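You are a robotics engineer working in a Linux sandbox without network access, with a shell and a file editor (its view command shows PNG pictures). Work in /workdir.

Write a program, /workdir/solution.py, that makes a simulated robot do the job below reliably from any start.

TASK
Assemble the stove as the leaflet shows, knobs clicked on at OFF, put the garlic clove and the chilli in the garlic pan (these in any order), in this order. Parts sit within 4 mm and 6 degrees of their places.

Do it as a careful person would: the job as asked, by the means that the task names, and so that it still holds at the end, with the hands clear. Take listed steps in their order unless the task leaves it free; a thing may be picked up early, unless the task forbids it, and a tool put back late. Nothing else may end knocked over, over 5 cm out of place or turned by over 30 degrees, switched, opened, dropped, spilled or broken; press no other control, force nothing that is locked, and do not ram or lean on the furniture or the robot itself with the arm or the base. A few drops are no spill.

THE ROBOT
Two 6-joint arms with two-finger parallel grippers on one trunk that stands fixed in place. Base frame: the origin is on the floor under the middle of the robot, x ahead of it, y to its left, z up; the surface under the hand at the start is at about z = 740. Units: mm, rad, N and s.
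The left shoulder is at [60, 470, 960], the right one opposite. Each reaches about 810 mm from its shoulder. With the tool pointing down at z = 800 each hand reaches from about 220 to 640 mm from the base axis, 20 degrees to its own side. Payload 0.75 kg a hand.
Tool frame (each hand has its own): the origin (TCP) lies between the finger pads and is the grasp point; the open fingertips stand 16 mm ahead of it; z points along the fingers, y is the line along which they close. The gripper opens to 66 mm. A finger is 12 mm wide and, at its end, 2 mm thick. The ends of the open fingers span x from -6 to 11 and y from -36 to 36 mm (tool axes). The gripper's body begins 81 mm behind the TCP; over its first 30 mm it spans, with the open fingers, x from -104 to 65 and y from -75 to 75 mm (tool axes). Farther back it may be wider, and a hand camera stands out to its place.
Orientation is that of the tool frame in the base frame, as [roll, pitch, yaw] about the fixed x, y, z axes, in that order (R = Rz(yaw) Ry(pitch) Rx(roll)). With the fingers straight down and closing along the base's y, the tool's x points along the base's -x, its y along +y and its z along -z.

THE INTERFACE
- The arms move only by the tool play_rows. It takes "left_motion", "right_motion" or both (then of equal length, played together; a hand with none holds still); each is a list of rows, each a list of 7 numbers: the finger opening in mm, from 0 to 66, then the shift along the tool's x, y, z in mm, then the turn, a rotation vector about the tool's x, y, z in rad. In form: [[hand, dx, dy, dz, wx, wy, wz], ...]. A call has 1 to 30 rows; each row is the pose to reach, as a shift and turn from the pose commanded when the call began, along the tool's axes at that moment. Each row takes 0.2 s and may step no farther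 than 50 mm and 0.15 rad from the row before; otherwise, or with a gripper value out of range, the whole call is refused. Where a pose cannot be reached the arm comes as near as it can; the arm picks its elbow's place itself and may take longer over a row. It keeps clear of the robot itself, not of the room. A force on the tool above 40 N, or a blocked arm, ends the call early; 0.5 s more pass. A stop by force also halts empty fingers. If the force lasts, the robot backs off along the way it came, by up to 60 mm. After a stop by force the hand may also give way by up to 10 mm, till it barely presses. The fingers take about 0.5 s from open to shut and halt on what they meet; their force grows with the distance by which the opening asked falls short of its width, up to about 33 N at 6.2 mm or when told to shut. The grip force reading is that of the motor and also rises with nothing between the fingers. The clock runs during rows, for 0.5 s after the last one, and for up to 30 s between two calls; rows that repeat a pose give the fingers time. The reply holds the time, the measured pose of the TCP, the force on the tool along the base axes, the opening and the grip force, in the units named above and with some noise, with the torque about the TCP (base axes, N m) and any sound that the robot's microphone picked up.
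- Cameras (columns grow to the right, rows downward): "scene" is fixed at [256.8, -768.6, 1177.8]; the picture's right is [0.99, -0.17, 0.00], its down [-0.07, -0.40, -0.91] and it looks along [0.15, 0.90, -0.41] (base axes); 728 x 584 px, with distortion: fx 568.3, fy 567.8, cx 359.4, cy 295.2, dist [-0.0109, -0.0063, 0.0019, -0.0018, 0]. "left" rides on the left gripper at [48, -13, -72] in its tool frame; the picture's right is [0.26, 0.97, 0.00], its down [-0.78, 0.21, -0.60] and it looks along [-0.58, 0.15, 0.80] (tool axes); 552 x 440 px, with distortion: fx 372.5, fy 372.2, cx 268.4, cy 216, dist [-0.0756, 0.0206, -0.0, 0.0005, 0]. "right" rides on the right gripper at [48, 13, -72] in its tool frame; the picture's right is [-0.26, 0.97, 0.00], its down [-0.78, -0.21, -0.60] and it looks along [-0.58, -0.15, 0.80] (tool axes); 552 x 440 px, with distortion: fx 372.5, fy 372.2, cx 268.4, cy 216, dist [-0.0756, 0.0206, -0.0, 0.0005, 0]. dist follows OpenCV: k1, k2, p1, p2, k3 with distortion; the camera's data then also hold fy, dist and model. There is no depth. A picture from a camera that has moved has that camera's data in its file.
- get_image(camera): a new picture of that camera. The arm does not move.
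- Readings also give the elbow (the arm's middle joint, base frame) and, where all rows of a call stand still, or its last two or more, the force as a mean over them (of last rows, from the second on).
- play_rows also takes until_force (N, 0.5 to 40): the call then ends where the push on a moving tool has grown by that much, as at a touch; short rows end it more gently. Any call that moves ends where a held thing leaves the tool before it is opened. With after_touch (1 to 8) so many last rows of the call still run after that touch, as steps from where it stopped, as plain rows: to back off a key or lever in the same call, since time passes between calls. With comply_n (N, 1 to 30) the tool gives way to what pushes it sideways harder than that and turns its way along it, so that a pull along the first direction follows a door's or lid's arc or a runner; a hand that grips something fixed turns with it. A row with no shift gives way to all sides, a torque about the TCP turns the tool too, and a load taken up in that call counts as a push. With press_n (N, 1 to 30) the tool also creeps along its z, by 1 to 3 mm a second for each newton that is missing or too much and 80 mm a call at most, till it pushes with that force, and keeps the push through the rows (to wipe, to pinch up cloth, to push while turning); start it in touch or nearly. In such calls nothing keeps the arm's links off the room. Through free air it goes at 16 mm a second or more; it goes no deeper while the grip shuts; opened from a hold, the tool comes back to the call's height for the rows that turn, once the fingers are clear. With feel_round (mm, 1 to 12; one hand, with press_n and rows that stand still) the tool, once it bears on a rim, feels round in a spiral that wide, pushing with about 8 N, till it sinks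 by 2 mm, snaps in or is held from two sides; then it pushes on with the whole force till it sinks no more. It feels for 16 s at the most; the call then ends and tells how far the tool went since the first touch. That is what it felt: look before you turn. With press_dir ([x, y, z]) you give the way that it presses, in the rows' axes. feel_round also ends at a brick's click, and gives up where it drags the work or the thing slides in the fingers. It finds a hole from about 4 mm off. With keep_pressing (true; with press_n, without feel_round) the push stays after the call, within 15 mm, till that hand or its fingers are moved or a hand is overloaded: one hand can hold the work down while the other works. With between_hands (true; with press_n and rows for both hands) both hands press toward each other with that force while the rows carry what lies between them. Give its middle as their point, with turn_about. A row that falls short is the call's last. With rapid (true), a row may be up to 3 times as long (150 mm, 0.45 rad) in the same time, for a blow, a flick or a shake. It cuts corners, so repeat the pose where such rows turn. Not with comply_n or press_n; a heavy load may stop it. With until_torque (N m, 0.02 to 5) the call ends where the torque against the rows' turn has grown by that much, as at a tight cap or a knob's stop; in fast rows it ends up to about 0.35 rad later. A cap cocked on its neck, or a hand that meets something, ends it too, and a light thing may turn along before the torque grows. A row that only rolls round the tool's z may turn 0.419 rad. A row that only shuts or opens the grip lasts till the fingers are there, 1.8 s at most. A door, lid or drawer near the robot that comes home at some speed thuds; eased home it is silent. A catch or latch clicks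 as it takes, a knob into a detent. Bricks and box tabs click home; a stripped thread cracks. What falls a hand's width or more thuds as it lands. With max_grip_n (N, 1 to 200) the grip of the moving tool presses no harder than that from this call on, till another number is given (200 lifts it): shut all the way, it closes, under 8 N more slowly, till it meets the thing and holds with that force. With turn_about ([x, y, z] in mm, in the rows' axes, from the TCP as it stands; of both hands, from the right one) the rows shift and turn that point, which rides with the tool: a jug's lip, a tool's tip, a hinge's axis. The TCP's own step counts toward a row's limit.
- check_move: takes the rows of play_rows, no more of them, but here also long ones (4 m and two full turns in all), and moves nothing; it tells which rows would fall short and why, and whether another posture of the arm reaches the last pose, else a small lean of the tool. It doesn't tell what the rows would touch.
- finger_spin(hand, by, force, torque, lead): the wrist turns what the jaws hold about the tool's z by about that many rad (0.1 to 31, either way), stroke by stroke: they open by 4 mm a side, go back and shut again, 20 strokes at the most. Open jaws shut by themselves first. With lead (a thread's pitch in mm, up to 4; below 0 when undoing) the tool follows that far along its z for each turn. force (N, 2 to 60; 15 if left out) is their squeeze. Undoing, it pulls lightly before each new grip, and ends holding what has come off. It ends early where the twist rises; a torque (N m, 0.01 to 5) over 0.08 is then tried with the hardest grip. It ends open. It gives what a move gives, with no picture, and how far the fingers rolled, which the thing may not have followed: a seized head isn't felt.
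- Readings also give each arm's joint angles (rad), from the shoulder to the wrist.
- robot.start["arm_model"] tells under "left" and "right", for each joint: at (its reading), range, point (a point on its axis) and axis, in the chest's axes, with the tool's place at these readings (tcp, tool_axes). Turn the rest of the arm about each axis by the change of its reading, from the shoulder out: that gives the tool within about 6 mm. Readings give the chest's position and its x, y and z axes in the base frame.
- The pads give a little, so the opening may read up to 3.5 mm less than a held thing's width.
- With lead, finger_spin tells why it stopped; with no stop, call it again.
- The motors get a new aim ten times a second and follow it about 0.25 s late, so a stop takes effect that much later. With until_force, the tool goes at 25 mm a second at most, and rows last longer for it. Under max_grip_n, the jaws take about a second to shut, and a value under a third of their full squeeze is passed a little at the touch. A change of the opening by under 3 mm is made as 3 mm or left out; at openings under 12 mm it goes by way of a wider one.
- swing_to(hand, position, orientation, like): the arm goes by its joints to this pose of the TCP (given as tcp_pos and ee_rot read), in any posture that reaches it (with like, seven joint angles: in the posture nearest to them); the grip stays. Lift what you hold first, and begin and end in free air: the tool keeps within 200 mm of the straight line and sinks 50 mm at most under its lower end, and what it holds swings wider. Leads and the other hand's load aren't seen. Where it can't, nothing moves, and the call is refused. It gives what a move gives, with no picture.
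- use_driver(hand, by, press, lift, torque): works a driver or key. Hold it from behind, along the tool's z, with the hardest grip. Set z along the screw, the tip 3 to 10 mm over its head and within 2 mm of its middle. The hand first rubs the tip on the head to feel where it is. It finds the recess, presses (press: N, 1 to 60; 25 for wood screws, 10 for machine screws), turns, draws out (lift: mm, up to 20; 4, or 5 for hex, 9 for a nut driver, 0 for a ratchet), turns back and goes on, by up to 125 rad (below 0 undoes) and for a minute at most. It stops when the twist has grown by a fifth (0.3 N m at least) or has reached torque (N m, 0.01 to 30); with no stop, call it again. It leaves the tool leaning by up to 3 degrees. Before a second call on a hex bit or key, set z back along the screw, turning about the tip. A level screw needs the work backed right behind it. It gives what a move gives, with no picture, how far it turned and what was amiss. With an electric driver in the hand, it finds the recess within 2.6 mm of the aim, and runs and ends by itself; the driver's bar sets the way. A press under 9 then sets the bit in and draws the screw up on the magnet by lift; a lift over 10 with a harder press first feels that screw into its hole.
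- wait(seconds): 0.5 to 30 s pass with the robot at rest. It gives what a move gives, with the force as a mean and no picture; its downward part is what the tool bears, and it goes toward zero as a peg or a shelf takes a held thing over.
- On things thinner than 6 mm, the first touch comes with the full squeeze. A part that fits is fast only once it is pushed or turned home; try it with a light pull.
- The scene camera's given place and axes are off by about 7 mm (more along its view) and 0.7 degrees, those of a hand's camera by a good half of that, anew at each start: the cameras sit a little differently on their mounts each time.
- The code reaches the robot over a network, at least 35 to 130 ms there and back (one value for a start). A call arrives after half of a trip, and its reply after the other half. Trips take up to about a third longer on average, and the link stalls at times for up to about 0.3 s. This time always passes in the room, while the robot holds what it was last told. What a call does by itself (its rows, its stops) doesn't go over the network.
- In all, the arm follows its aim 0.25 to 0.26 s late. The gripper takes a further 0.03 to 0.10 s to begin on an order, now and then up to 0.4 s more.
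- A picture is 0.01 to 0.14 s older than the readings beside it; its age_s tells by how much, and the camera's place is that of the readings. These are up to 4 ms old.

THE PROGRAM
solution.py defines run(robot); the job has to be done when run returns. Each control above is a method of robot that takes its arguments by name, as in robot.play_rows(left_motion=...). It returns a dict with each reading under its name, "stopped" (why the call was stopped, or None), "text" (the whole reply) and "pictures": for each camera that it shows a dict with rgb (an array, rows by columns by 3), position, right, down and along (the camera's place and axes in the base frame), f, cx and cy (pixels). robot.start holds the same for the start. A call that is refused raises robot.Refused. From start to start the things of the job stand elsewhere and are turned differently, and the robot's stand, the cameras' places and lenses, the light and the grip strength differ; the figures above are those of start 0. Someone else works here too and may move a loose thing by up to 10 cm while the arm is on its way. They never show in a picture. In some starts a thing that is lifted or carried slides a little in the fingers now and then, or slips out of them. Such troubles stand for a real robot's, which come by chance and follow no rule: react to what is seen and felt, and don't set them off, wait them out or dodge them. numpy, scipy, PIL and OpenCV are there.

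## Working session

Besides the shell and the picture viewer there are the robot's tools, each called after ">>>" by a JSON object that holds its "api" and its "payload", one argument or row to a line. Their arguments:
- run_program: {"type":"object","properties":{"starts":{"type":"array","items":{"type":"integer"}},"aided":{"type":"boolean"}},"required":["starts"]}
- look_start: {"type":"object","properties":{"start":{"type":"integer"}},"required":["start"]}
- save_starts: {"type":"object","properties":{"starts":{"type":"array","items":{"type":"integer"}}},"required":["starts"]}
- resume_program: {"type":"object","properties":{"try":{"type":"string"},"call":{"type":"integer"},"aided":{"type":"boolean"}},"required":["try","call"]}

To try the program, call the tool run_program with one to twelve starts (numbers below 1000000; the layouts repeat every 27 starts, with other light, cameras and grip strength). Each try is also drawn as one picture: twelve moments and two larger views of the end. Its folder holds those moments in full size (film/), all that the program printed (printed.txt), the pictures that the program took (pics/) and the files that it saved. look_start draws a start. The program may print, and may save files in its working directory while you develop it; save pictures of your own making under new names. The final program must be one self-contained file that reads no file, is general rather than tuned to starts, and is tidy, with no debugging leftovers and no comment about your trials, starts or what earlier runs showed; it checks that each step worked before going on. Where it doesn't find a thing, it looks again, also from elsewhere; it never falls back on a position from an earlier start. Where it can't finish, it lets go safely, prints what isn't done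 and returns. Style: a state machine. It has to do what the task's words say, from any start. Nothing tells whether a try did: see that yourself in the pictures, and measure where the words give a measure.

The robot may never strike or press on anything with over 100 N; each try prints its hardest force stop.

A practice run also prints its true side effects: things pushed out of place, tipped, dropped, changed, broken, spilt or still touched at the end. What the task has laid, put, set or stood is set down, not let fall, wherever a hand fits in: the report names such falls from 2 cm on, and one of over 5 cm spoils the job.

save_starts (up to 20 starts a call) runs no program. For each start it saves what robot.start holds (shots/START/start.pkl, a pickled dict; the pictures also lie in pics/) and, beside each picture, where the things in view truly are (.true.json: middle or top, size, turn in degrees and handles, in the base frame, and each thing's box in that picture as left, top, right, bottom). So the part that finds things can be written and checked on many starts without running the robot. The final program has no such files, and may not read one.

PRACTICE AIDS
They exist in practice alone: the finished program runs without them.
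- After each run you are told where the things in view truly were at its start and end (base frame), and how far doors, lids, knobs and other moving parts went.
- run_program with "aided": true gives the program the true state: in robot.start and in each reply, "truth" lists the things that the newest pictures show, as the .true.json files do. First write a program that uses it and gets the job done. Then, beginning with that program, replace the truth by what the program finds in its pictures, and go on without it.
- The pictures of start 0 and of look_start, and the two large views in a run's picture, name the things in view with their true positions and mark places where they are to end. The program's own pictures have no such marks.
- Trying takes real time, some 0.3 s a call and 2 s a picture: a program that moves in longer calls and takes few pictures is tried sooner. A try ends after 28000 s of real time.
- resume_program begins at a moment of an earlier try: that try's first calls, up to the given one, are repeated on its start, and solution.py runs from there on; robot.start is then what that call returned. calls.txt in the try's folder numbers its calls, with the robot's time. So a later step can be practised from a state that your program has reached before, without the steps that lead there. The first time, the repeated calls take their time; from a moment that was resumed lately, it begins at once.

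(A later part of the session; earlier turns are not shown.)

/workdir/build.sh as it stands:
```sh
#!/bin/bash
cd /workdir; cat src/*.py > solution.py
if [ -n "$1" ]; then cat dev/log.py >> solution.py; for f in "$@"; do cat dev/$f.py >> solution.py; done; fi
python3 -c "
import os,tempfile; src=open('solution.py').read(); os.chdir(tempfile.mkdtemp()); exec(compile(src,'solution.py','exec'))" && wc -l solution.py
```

```bash
cd /workdir; for d in runs/055_*; do echo "== $d"; awk '/PLAN pan on/{f=1} f' $d/out.txt | grep "DROP\|EXAMINE\|SEEK\|LOST\|SKIP\|CHECK\|STOP\|PLAN pan\|PLAN ->\|cpu\|Trace" | cut -c1-170; done
```

```text
== runs/055_start0
#126 t=346 PLAN pan on the small burner try 1 left cost 2.2 tilt 29 from (287.4 -33.9 739.8|0.1 0.2 -92) to (35.0 -130.0 844.0|0.0 0.0 -125) 
#140 DROP pan on the small burner by -37 (169.0 -76.7 925.7|-25.7 -16.6 -88)
#141 RECOVER SEEK (169.0 -76.7 925.7|-25.7 -16.6 -88)
  #145 EXAMINE g0 0.89 mid(236 -52 770) lean 0 -> g0 0.92 mid(236 -51 770) lean 0 T(236 -52 744| -69)
#143 SEEK PLAN (235.9 -51.4 739.8|-0.2 0.0 -68)
#150 t=481 PLAN pan on the small burner try 2 left cost 2.7 tilt 25 from (235.9 -51.4 739.8|-0.2 0.0 -68) to (35.0 -130.0 844.0|0.0 0.0 -125) 
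#161 DROP pan on the small burner by -28 (193.1 -41.5 870.4|-3.3 -38.9 -69)
#162 RECOVER SEEK (193.1 -41.5 870.4|-3.3 -38.9 -69)
  #166 EXAMINE g0 0.94 mid(234 -17 771) lean 0 -> g0 0.92 mid(233 -17 770) lean 0 T(234 -18 744| -74)
#164 SEEK PLAN (233.4 -17.2 739.9|-0.0 0.1 -74)
#171 t=607 PLAN pan on the small burner try 3 left cost 2.7 tilt 30 from (233.4 -17.2 739.9|-0.0 0.1 -74) to (35.0 -130.0 844.0|0.0 0.0 -125) 
  #179 play_rows STOP ['stopped in row 15 (left hand): the held thing left the tool; the commanded pose is now the measured one']
#180 RECOVER SEEK (111.6 -92.3 906.9|-2.3 -5.9 -105)
  #185 EXAMINE g0 0.97 mid(234 -33 771) lean 0 -> g0 0.90 mid(234 -33 770) lean 0 T(234 -34 744| -85)
#183 SEEK PLAN (234.5 -33.2 739.8|0.0 0.0 -84)
#190 t=730 PLAN pan on the small burner try 4 left cost 3.0 tilt 29 from (234.5 -33.2 739.8|0.0 0.0 -84) to (35.0 -130.0 844.0|0.0 0.0 -125) 
   CHECK FAILED CENTRE 2.84
#230 CENTRE CHECK (35.0 -130.0 844.0|0.0 0.0 -125)
   CHECK FAILED CENTRE 1.01
#253 CENTRE CHECK (35.0 -130.0 844.0|0.0 0.0 -125)
   CHECK done 0.68
#266 PLAN -> State.REVIEW None
cpu 1067
== runs/055_start13
#127 t=346 PLAN pan on the small burner try 1 left cost 2.3 tilt 29 from (269.9 -9.7 740.1|0.2 0.2 -89) to (35.0 -130.0 844.0|0.0 0.0 -125) 
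#136 DROP pan on the small burner by 26 (200.2 -52.6 915.2|-2.5 17.6 -102)
#137 RECOVER SEEK (200.2 -52.6 915.2|-2.5 17.6 -102)
  #141 EXAMINE g0 0.97 mid(249 -14 771) lean 0 -> g0 0.93 mid(249 -14 770) lean 0 T(249 -16 744| -113)
#139 SEEK PLAN (249.0 -14.5 740.0|0.0 0.3 -112)
#146 t=469 PLAN pan on the small burner try 2 left cost 2.8 tilt 35 from (249.0 -14.5 740.0|0.0 0.3 -112) to (35.0 -130.0 844.0|0.0 0.0 -125) 
#159 DROP pan on the small burner by 23 (89.4 -74.2 920.0|16.8 -12.8 -132)
#160 RECOVER SEEK (89.4 -74.2 920.0|16.8 -12.8 -132)
  #164 EXAMINE g0 0.98 mid(97 -49 875) lean 2 -> g0 0.97 mid(97 -49 875) lean 2 T(98 -50 848| -112)
#162 SEEK PLAN (97.9 -49.4 844.0|-1.4 1.1 -111)
#169 t=603 PLAN pan on the small burner try 3 left cost 1.7 tilt 30 from (97.9 -49.4 844.0|-1.4 1.1 -111) to (35.0 -130.0 844.0|0.0 0.0 -125) 
   CHECK done 1.00
#200 PLAN -> State.REVIEW None
cpu 641
== runs/055_start17
#129 t=342 PLAN pan on the small burner try 1 left cost 2.4 tilt 30 from (263.2 -1.8 739.9|-0.1 0.1 -92) to (35.0 -130.0 844.0|0.0 0.0 -125) 
#143 DROP pan on the small burner by 40 (196.9 -35.2 946.1|-3.9 30.0 -108)
#144 RECOVER SEEK (196.9 -35.2 946.1|-3.9 30.0 -108)
  #148 EXAMINE g0 0.97 mid(244 -43 770) lean 0 -> g0 0.92 mid(243 -43 771) lean 0 T(244 -42 744| -65)
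#146 SEEK PLAN (243.4 -42.8 740.7|0.1 0.2 -65)
#153 t=467 PLAN pan on the small burner try 2 left cost 2.9 tilt 35 from (243.4 -42.8 740.7|0.1 0.2 -65) to (35.0 -130.0 844.0|0.0 0.0 -125) 
#165 DROP pan on the small burner by -53 (170.5 -50.5 865.7|-13.3 -45.8 -61)
#166 RECOVER SEEK (170.5 -50.5 865.7|-13.3 -45.8 -61)
  #170 EXAMINE g0 0.95 mid(229 -39 770) lean 1 -> g0 0.88 mid(230 -39 771) lean 0 T(229 -38 744| -88)
#168 SEEK PLAN (229.5 -38.9 740.4|0.1 0.1 -88)
#175 t=593 PLAN pan on the small burner try 3 left cost 3.1 tilt 25 from (229.5 -38.9 740.4|0.1 0.1 -88) to (35.0 -130.0 844.0|0.0 0.0 -125) 
   CHECK FAILED CENTRE 2.94
#211 CENTRE CHECK (35.0 -130.0 844.0|0.0 0.0 -125)
   CHECK FAILED CENTRE 1.08
#234 CENTRE CHECK (35.0 -130.0 844.0|0.0 0.0 -125)
   CHECK done 0.52
#247 PLAN -> State.REVIEW None
cpu 840
== runs/055_start2
#123 t=340 PLAN pan on the small burner try 1 left cost 1.8 tilt 29 from (295.7 30.9 739.7|0.2 0.2 -90) to (35.0 -130.0 844.0|0.0 0.0 -125) 
#134 DROP pan on the small burner by -24 (284.1 50.2 789.5|12.5 -25.3 -93)
#135 RECOVER SEEK (284.1 50.2 789.5|12.5 -25.3 -93)
  #139 EXAMINE g0 0.98 mid(276 60 770) lean 0 -> g0 0.95 mid(276 60 771) lean 0 T(276 58 744| -91)
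#137 SEEK PLAN (275.9 59.4 740.2|0.3 0.2 -90)
#144 t=440 PLAN pan on the small burner try 2 left cost 1.9 tilt 29 from (275.9 59.4 740.2|0.3 0.2 -90) to (35.0 -130.0 844.0|0.0 0.0 -125) 
#155 DROP pan on the small burner by -37 (309.1 76.5 787.0|-25.2 -14.7 -69)
#156 RECOVER SEEK (309.1 76.5 787.0|-25.2 -14.7 -69)
  #160 EXAMINE g0 0.89? mid(318 82 770) lean 1 -> g0 0.90 mid(318 82 771) lean 0 T(318 81 744| -76)
#158 SEEK PLAN (317.5 81.9 740.4|0.4 0.1 -76)
#165 t=558 PLAN pan on the small burner try 3 left cost 2.0 tilt 29 from (317.5 81.9 740.4|0.4 0.1 -76) to (35.0 -130.0 844.0|0.0 0.0 -125) 
   CHECK done 0.33
#191 PLAN -> State.REVIEW None
cpu 318
== runs/055_start20
#131 t=360 PLAN pan on the small burner try 1 left cost 2.2 tilt 29 from (262.4 8.5 740.0|0.0 -0.0 -91) to (35.0 -130.0 844.0|0.0 0.0 -125) 
#141 DROP pan on the small burner by -23 (250.8 23.7 765.2|9.1 -26.2 -92)
#142 RECOVER SEEK (250.8 23.7 765.2|9.1 -26.2 -92)
  #146 EXAMINE g0 0.92 mid(261 25 770) lean 0 -> g0 0.89 mid(261 25 770) lean 0 T(261 24 744| -93)
#144 SEEK PLAN (260.8 24.6 739.9|0.2 0.1 -93)
#151 t=479 PLAN pan on the small burner try 2 left cost 2.5 tilt 32 from (260.8 24.6 739.9|0.2 0.1 -93) to (35.0 -130.0 844.0|0.0 0.0 -125) 
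#161 DROP pan on the small burner by -29 (292.3 31.0 814.2|-23.5 -7.5 -78)
#162 RECOVER SEEK (292.3 31.0 814.2|-23.5 -7.5 -78)
  #166 EXAMINE g0 0.85 mid(280 39 770) lean 1 -> g0 0.87 mid(280 39 771) lean 0 T(280 38 744| -90)
#164 SEEK PLAN (280.4 38.6 740.5|-0.2 0.1 -90)
#171 t=605 PLAN pan on the small burner try 3 left cost 2.4 tilt 20 from (280.4 38.6 740.5|-0.2 0.1 -90) to (35.0 -130.0 844.0|0.0 0.0 -125) 
   CHECK FAILED CENTRE 3.33
#211 t=709 PLAN pan on the small burner try 5 left cost 1.7 tilt 29 from (40.7 -135.0 844.6|0.3 0.3 -125) to (35.0 -130.0 844.0|0.0 0.0 -125) 
   CHECK FAILED CENTRE 2.65
#250 t=779 PLAN pan on the small burner try 7 left cost 1.7 tilt 29 from (38.9 -133.6 844.5|0.3 0.2 -124) to (35.0 -130.0 844.0|0.0 0.0 -125) 
   CHECK done 0.92
#278 PLAN -> State.REVIEW None
cpu 800
== runs/055_start24
#124 t=340 PLAN pan on the small burner try 1 left cost 1.8 tilt 29 from (299.4 -2.2 739.9|-0.1 0.0 -90) to (35.0 -130.0 844.0|0.0 0.0 -125) 
#137 DROP pan on the small burner by -31 (278.8 23.7 803.3|10.4 -32.9 -96)
#138 RECOVER SEEK (278.8 23.7 803.3|10.4 -32.9 -96)
  #142 EXAMINE g0 0.97 mid(274 41 770) lean 0 -> g0 0.96 mid(274 42 770) lean 1 T(274 41 744| -108)
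#140 SEEK PLAN (274.4 41.2 739.4|-0.0 0.5 -108)
#147 t=446 PLAN pan on the small burner try 2 left cost 2.0 tilt 30 from (274.4 41.2 739.4|-0.0 0.5 -108) to (35.0 -130.0 844.0|0.0 0.0 -125) 
#156 DROP pan on the small burner by -50 (273.9 86.7 727.4|3.9 -46.4 -114)
#157 RECOVER SEEK (273.9 86.7 727.4|3.9 -46.4 -114)
  #161 EXAMINE g0 0.86 mid(275 53 770) lean 0 -> g0 0.94 mid(275 54 770) lean 1 T(275 53 744| -98)
#159 SEEK PLAN (275.0 53.3 739.7|-0.0 0.8 -98)
#166 t=573 PLAN pan on the small burner try 3 left cost 2.1 tilt 22 from (275.0 53.3 739.7|-0.0 0.8 -98) to (35.0 -130.0 844.0|0.0 0.0 -125) 
   CHECK FAILED CENTRE 1.27
#203 CENTRE CHECK (35.0 -130.0 844.0|0.0 0.0 -125)
   CHECK done 0.49
#214 PLAN -> State.REVIEW None
cpu 329
== runs/055_start5
#128 t=353 PLAN pan on the small burner try 1 left cost 2.5 tilt 30 from (257.3 -16.1 739.6|0.2 0.3 -93) to (35.0 -130.0 844.0|0.0 0.0 -125) 
#138 DROP pan on the small burner by 39 (246.2 -20.8 850.8|-6.7 29.0 -101)
#139 RECOVER SEEK (246.2 -20.8 850.8|-6.7 29.0 -101)
  #143 EXAMINE g0 0.95? mid(255 -25 770) lean 0 -> g0 0.92 mid(255 -25 770) lean 0 T(255 -25 744| -101)
#141 SEEK PLAN (254.6 -25.0 739.4|0.1 0.3 -101)
#148 t=478 PLAN pan on the small burner try 2 left cost 3.0 tilt 30 from (254.6 -25.0 739.4|0.1 0.3 -101) to (35.0 -130.0 844.0|0.0 0.0 -125) 
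#158 DROP pan on the small burner by 59 (240.2 -15.7 953.2|-10.0 43.3 -121)
#159 RECOVER SEEK (240.2 -15.7 953.2|-10.0 43.3 -121)
  #163 EXAMINE g0 0.87? mid(238 -49 770) lean 0 -> g0 0.91 mid(238 -49 770) lean 0 T(237 -49 744| -108)
#161 SEEK PLAN (237.9 -49.0 739.2|-0.2 0.0 -108)
#168 t=605 PLAN pan on the small burner try 3 left cost 3.1 tilt 29 from (237.9 -49.0 739.2|-0.2 0.0 -108) to (35.0 -130.0 844.0|0.0 0.0 -125) 
   CHECK FAILED CENTRE 2.27
#208 CENTRE CHECK (35.0 -130.0 844.0|0.0 0.0 -125)
   CHECK FAILED CENTRE 0.99
#233 CENTRE CHECK (35.0 -130.0 844.0|0.0 0.0 -125)
   CHECK done 0.52
#242 PLAN -> State.REVIEW None
cpu 817
== runs/055_start9
#122 t=342 PLAN pan on the small burner try 1 left cost 2.7 tilt 29 from (266.3 -12.7 739.1|0.4 0.1 -94) to (35.0 -130.0 844.0|0.0 0.0 -125) 
#135 DROP pan on the small burner by -59 (283.1 0.9 906.0|-33.4 -27.0 -61)
#136 RECOVER SEEK (283.1 0.9 906.0|-33.4 -27.0 -61)
  #140 EXAMINE g0 0.90? mid(307 48 770) lean 1 -> None T(307 51 744| -75)
  #158 EXAMINE g2 0.58? mid(292 38 779) lean 5 -> None T(307 51 744| -75)
  #164 EXAMINE g2 0.56? mid(290 35 779) lean 6 -> g0 0.88 mid(307 49 770) lean 0 T(307 51 744| -75)
#138 SEEK PLAN (307.6 49.0 740.0|-0.3 0.2 -75)
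#169 t=792 PLAN pan on the small burner try 2 left cost 2.6 tilt 22 from (307.6 49.0 740.0|-0.3 0.2 -75) to (35.0 -130.0 844.0|0.0 0.0 -125) 
#180 DROP pan on the small burner by -44 (290.7 93.5 850.9|-4.1 -35.4 -49)
#181 RECOVER SEEK (290.7 93.5 850.9|-4.1 -35.4 -49)
  #185 EXAMINE g0 0.90 mid(265 115 769) lean 1 -> g0 0.95 mid(265 116 770) lean 1 T(265 117 744| -61)
#183 SEEK PLAN (265.1 115.3 739.6|0.4 0.5 -62)
#190 t=912 PLAN pan on the small burner try 3 left cost 3.1 tilt 24 from (265.1 115.3 739.6|0.4 0.5 -62) to (35.0 -130.0 844.0|0.0 0.0 -125) 
   CHECK FAILED CENTRE 1.11
#228 CENTRE CHECK (35.0 -130.0 844.0|0.0 0.0 -125)
   CHECK FAILED CENTRE 1.89
#252 CENTRE CHECK (35.0 -130.0 844.0|0.0 0.0 -125)
   CHECK done 0.37
#262 PLAN -> State.REVIEW None
cpu 1045
```

```bash
cd /workdir; cat > dev/alldrop.py <<'E'
STEPS, MOST_DROPS, TILTED, SPARE = [0, 1, 2, 3, 4, 5, 6, 7, 8, 9, 10], 1, True, 0.35
E
./build.sh trace dropper alldrop
```

```text
2191 solution.py
```

>>> {"api": "run_program", "payload": {
  "starts": [1,7,11,15,19,23],
  "aided": true
}}

```text
start 1: the program ran to its end; ended at 1923 s after 849 calls; force stops 0; side effects: ts cap small was dropped, not set down; ts bowl0 was dropped, not set down; ts grate0 was dropped, not set down; ts bowl1 was dropped, not set down; picture: runs/056_start1/film.png
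truly, at the start (base frame, mm): table stove body middle [411.0, 182.0, 780.0], turned -94.0 degrees; drip bowl middle [630.0, -175.0, 757.0], turned -90.0 degrees; large burner head middle [333.0, -130.0, 766.0], turned -90.0 degrees; large burner cap middle [435.0, -292.0, 749.0], turned -90.0 degrees; pan support middle [610.0, 584.0, 761.0], turned -90.0 degrees; drip bowl middle [458.0, -175.0, 757.0], turned -90.0 degrees; small burner head middle [670.0, -295.0, 766.0], turned -90.0 degrees; small burner cap middle [333.0, -210.0, 749.0], turned -90.0 degrees; pan support middle [402.0, 583.0, 761.0], turned -90.0 degrees; stirring spoon middle [581.0, -358.0, 757.0], turned -90.0 degrees; garlic pan middle [706.0, 193.0, 770.0], turned -90.0 degrees; stove knob middle [333.0, -285.0, 756.0], turned -65.0 degrees; stove knob middle [333.0, -350.0, 756.0], turned -130.0 degrees; garlic clove middle [506.0, -295.0, 753.0], turned -20.0 degrees; pan top [705.0, 257.0, 744.0], turned -90.0 degrees; chilli middle [591.0, -294.0, 752.0], turned 5.0 degrees
truly, at the end (base frame, mm): table stove body middle [411.0, 182.0, 780.0], turned -94.0 degrees; drip bowl middle [439.0, 52.0, 805.0], turned -95.0 degrees; large burner head middle [454.0, 310.0, 807.0], turned -18.0 degrees; large burner cap middle [455.0, 310.0, 827.0], turned -11.0 degrees; pan support middle [552.0, 375.0, 812.0], turned -140.0 degrees; drip bowl middle [455.0, 307.0, 805.0], turned -43.0 degrees; small burner head middle [438.0, 50.0, 807.0], turned 149.0 degrees; small burner cap middle [438.0, 50.0, 827.0], turned -168.0 degrees; pan support middle [454.0, 309.0, 827.0], turned -93.0 degrees; stirring spoon middle [413.0, 181.0, 816.0], turned -93.0 degrees; garlic pan middle [706.0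, 193.0, 770.0], turned -90.0 degrees; stove knob middle [299.0, 59.0, 823.0], turned -94.0 degrees; stove knob middle [315.0, 318.0, 823.0], turned -94.0 degrees; garlic clove middle [505.0, -297.0, 753.0], turned -18.0 degrees; pan top [705.0, 257.0, 744.0], turned -90.0 degrees; chilli middle [591.0, -294.0, 752.0], turned 5.0 degrees
All done.

start 7: the program ran to its end; ended at 1738 s after 790 calls; force stops 0; side effects: none; picture: runs/056_start7/film.png
truly, at the start (base frame, mm): table stove body middle [411.0, 294.0, 780.0], turned -95.0 degrees; drip bowl middle [631.0, -91.0, 757.0], turned -94.0 degrees; large burner head middle [338.0, -25.0, 766.0], turned -94.0 degrees; large burner cap middle [428.0, -194.0, 749.0], turned -94.0 degrees; pan support middle [609.0, 678.0, 761.0], turned -91.0 degrees; drip bowl middle [459.0, -79.0, 757.0], turned -94.0 degrees; small burner head middle [662.0, -214.0, 766.0], turned -94.0 degrees; small burner cap middle [332.0, -105.0, 749.0], turned -94.0 degrees; pan support middle [401.0, 681.0, 761.0], turned -91.0 degrees; stirring spoon middle [568.0, -270.0, 757.0], turned -94.0 degrees; garlic pan middle [714.0, 210.0, 770.0], turned -89.0 degrees; stove knob middle [327.0, -180.0, 756.0], turned -69.0 degrees; stove knob middle [322.0, -244.0, 756.0], turned -134.0 degrees; garlic clove middle [498.0, -202.0, 753.0], turned -24.0 degrees; pan top [713.0, 274.0, 744.0], turned -89.0 degrees; chilli middle [583.0, -207.0, 752.0], turned 1.0 degrees
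truly, at the end (base frame, mm): table stove body middle [411.0, 294.0, 780.0], turned -95.0 degrees; drip bowl middle [458.0, 419.0, 805.0], turned 24.0 degrees; large burner head middle [457.0, 421.0, 807.0], turned -56.0 degrees; large burner cap middle [458.0, 421.0, 827.0], turned -90.0 degrees; pan support middle [436.0, 162.0, 827.0], turned -95.0 degrees; drip bowl middle [437.0, 164.0, 805.0], turned -124.0 degrees; small burner head middle [436.0, 162.0, 807.0], turned 58.0 degrees; small burner cap middle [436.0, 161.0, 827.0], turned -64.0 degrees; pan support middle [457.0, 421.0, 827.0], turned 175.0 degrees; stirring spoon middle [412.0, 295.0, 816.0], turned -94.0 degrees; garlic pan middle [714.0, 210.0, 770.0], turned -89.0 degrees; stove knob middle [318.0, 433.0, 823.0], turned -94.0 degrees; stove knob middle [297.0, 173.0, 823.0], turned -95.0 degrees; garlic clove middle [552.0, -156.0, 751.0], turned -46.0 degrees; pan top [713.0, 274.0, 744.0], turned -89.0 degrees; chilli middle [587.0, -203.0, 752.0], turned -26.0 degrees
All done.

start 11: the program ran to its end; ended at 1397 s after 652 calls; force stops 0; side effects: none; picture: runs/056_start11/film.png
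truly, at the start (base frame, mm): table stove body middle [429.0, 275.0, 780.0], turned -91.0 degrees; drip bowl middle [630.0, -75.0, 757.0], turned -90.0 degrees; large burner head middle [333.0, -30.0, 766.0], turned -90.0 degrees; large burner cap middle [435.0, -192.0, 749.0], turned -90.0 degrees; pan support middle [611.0, 653.0, 761.0], turned -92.0 degrees; drip bowl middle [458.0, -75.0, 757.0], turned -90.0 degrees; small burner head middle [670.0, -195.0, 766.0], turned -90.0 degrees; small burner cap middle [333.0, -110.0, 749.0], turned -90.0 degrees; pan support middle [403.0, 662.0, 761.0], turned -92.0 degrees; stirring spoon middle [581.0, -258.0, 757.0], turned -90.0 degrees; garlic pan middle [708.0, 214.0, 770.0], turned -91.0 degrees; stove knob middle [333.0, -185.0, 756.0], turned -65.0 degrees; stove knob middle [333.0, -250.0, 756.0], turned -130.0 degrees; garlic clove middle [506.0, -195.0, 753.0], turned -20.0 degrees; pan top [709.0, 278.0, 744.0], turned -91.0 degrees; chilli middle [591.0, -193.0, 752.0], turned 5.0 degrees
truly, at the end (base frame, mm): table stove body middle [429.0, 275.0, 780.0], turned -91.0 degrees; drip bowl middle [465.0, 146.0, 805.0], turned -74.0 degrees; large burner head middle [466.0, 405.0, 807.0], turned -30.0 degrees; large burner cap middle [466.0, 405.0, 827.0], turned -165.0 degrees; pan support middle [462.0, 144.0, 827.0], turned 179.0 degrees; drip bowl middle [466.0, 403.0, 805.0], turned -71.0 degrees; small burner head middle [462.0, 145.0, 807.0], turned -41.0 degrees; small burner cap middle [462.0, 144.0, 827.0], turned -79.0 degrees; pan support middle [465.0, 405.0, 827.0], turned 179.0 degrees; stirring spoon middle [430.0, 274.0, 816.0], turned -90.0 degrees; garlic pan middle [708.0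, 214.0, 770.0], turned -91.0 degrees; stove knob middle [326.0, 407.0, 823.0], turned -91.0 degrees; stove knob middle [323.0, 147.0, 823.0], turned -91.0 degrees; pan top [709.0, 278.0, 744.0], turned -91.0 degrees; chilli middle [591.0, -193.0, 752.0], turned 5.0 degrees; dishcloth middle [414.0, -503.0, 753.0], its own corners [[555.0, -469.0, 741.0], [495.0, -614.0, 741.0], [299.0, -498.0, 741.0], [350.0, -342.0, 741.0]], 41% lying open
All done.

start 15: the program ran to its end; ended at 2616 s after 1096 calls; force stops 0; side effects: none; picture: runs/056_start15/film.png
truly, at the start (base frame, mm): table stove body middle [460.0, 276.0, 780.0], turned -91.0 degrees; drip bowl middle [633.0, -109.0, 757.0], turned -90.0 degrees; large burner head middle [336.0, -64.0, 766.0], turned -90.0 degrees; large burner cap middle [438.0, -226.0, 749.0], turned -90.0 degrees; pan support middle [612.0, 678.0, 761.0], turned -92.0 degrees; drip bowl middle [461.0, -109.0, 757.0], turned -90.0 degrees; small burner head middle [673.0, -229.0, 766.0], turned -90.0 degrees; small burner cap middle [336.0, -144.0, 749.0], turned -90.0 degrees; pan support middle [404.0, 687.0, 761.0], turned -92.0 degrees; stirring spoon middle [583.0, -292.0, 757.0], turned -90.0 degrees; garlic pan middle [707.0, 241.0, 770.0], turned -90.0 degrees; stove knob middle [336.0, -219.0, 756.0], turned -65.0 degrees; stove knob middle [336.0, -284.0, 756.0], turned -130.0 degrees; garlic clove middle [508.0, -229.0, 753.0], turned -20.0 degrees; pan top [707.0, 305.0, 744.0], turned -90.0 degrees; chilli middle [594.0, -228.0, 752.0], turned 5.0 degrees
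truly, at the end (base frame, mm): table stove body middle [460.0, 276.0, 780.0], turned -91.0 degrees; drip bowl middle [555.0, 0.0, 794.0], turned -112.0 degrees; large burner head middle [497.0, 405.0, 807.0], turned -30.0 degrees; large burner cap middle [497.0, 405.0, 827.0], turned 180.0 degrees; pan support middle [495.0, 144.0, 827.0], turned -91.0 degrees; drip bowl middle [496.0, 403.0, 805.0], turned -50.0 degrees; small burner head middle [494.0, 146.0, 807.0], turned 14.0 degrees; small burner cap middle [494.0, 146.0, 827.0], turned 165.0 degrees; pan support middle [496.0, 405.0, 827.0], turned -90.0 degrees; stirring spoon middle [570.0, -331.0, 761.0], turned -106.0 degrees; garlic pan middle [707.0, 236.0, 770.0], turned -90.0 degrees; stove knob middle [357.0, 407.0, 823.0], turned -91.0 degrees; stove knob middle [355.0, 147.0, 823.0], turned -91.0 degrees; garlic clove middle [509.0, -229.0, 753.0], turned -20.0 degrees; chilli middle [594.0, -228.0, 752.0], turned 5.0 degrees; dishcloth middle [414.0, -503.0, 753.0], its own corners [[555.0, -470.0, 741.0], [494.0, -615.0, 741.0], [298.0, -498.0, 741.0], [350.0, -342.0, 741.0]], 41% lying open
All done.

start 19: the program ran to its end; ended at 2660 s after 1035 calls; force stops 1, the hardest at 42 N; side effects: none; picture: runs/056_start19/film.png
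truly, at the start (base frame, mm): table stove body middle [432.0, 283.0, 780.0], turned -89.0 degrees; drip bowl middle [628.0, -93.0, 757.0], turned -94.0 degrees; large burner head middle [335.0, -29.0, 766.0], turned -94.0 degrees; large burner cap middle [426.0, -198.0, 749.0], turned -94.0 degrees; pan support middle [597.0, 675.0, 761.0], turned -95.0 degrees; drip bowl middle [457.0, -82.0, 757.0], turned -94.0 degrees; small burner head middle [661.0, -216.0, 766.0], turned -94.0 degrees; small burner cap middle [330.0, -109.0, 749.0], turned -94.0 degrees; pan support middle [390.0, 692.0, 761.0], turned -95.0 degrees; stirring spoon middle [567.0, -273.0, 757.0], turned -94.0 degrees; garlic pan middle [709.0, 250.0, 770.0], turned -94.0 degrees; stove knob middle [325.0, -184.0, 756.0], turned -69.0 degrees; stove knob middle [321.0, -249.0, 756.0], turned -134.0 degrees; garlic clove middle [496.0, -205.0, 753.0], turned -24.0 degrees; pan top [713.0, 314.0, 744.0], turned -94.0 degrees; chilli middle [582.0, -209.0, 752.0], turned 1.0 degrees
truly, at the end (base frame, mm): table stove body middle [432.0, 283.0, 780.0], turned -89.0 degrees; drip bowl middle [471.0, 156.0, 805.0], turned -21.0 degrees; large burner head middle [464.0, 414.0, 807.0], turned -33.0 degrees; large burner cap middle [342.0, -132.0, 749.0], turned 140.0 degrees; pan support middle [471.0, 154.0, 827.0], turned -179.0 degrees; drip bowl middle [464.0, 414.0, 805.0], turned -29.0 degrees; small burner head middle [470.0, 155.0, 807.0], turned 90.0 degrees; small burner cap middle [459.0, 118.0, 808.0], turned -47.0 degrees; pan support middle [464.0, 414.0, 827.0], turned -89.0 degrees; stirring spoon middle [433.0, 284.0, 816.0], turned -88.0 degrees; garlic pan middle [709.0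, 250.0, 770.0], turned -94.0 degrees; stove knob middle [325.0, 411.0, 823.0], turned -89.0 degrees; stove knob middle [331.0, 151.0, 823.0], turned -89.0 degrees; garlic clove middle [497.0, -205.0, 753.0], turned -24.0 degrees; pan top [713.0, 314.0, 744.0], turned -94.0 degrees; chilli middle [582.0, -209.0, 752.0], turned 1.0 degrees
All done.

start 23: the program ran to its end; ended at 3726 s after 1149 calls; force stops 0; side effects: none; picture: runs/056_start23/film.png
truly, at the start (base frame, mm): table stove body middle [437.0, 345.0, 780.0], turned -86.0 degrees; drip bowl middle [631.0, -35.0, 757.0], turned -92.0 degrees; large burner head middle [335.0, 20.0, 766.0], turned -92.0 degrees; large burner cap middle [432.0, -146.0, 749.0], turned -92.0 degrees; pan support middle [609.0, 730.0, 761.0], turned -90.0 degrees; drip bowl middle [459.0, -29.0, 757.0], turned -92.0 degrees; small burner head middle [667.0, -156.0, 766.0], turned -92.0 degrees; small burner cap middle [333.0, -60.0, 749.0], turned -92.0 degrees; pan support middle [401.0, 730.0, 761.0], turned -90.0 degrees; stirring spoon middle [575.0, -216.0, 757.0], turned -92.0 degrees; garlic pan middle [707.0, 249.0, 770.0], turned 89.0 degrees; stove knob middle [330.0, -135.0, 756.0], turned -67.0 degrees; stove knob middle [328.0, -200.0, 756.0], turned -132.0 degrees; garlic clove middle [502.0, -151.0, 753.0], turned -22.0 degrees; pan top [706.0, 185.0, 744.0], turned 89.0 degrees; chilli middle [588.0, -152.0, 752.0], turned 3.0 degrees
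truly, at the end (base frame, mm): table stove body middle [438.0, 346.0, 780.0], turned -85.0 degrees; drip bowl middle [484.0, 218.0, 805.0], turned -74.0 degrees; large burner head middle [463.0, 479.0, 807.0], turned -133.0 degrees; large burner cap middle [463.0, 478.0, 827.0], turned -74.0 degrees; pan support middle [483.0, 220.0, 827.0], turned -175.0 degrees; drip bowl middle [463.0, 477.0, 805.0], turned 178.0 degrees; small burner head middle [484.0, 219.0, 807.0], turned -117.0 degrees; small burner cap middle [484.0, 218.0, 827.0], turned -62.0 degrees; pan support middle [423.0, 631.0, 804.0], turned -85.0 degrees; stirring spoon middle [438.0, 345.0, 816.0], turned -85.0 degrees; garlic pan middle [707.0, 249.0, 770.0], turned 89.0 degrees; stove knob middle [345.0, 208.0, 823.0], turned -86.0 degrees; stove knob middle [306.0, -71.0, 763.0], turned -178.0 degrees; garlic clove middle [502.0, -151.0, 753.0], turned -22.0 degrees; pan top [706.0, 185.0, 744.0], turned 89.0 degrees; chilli middle [587.0, -152.0, 752.0], turned 0.0 degrees
All done.
```

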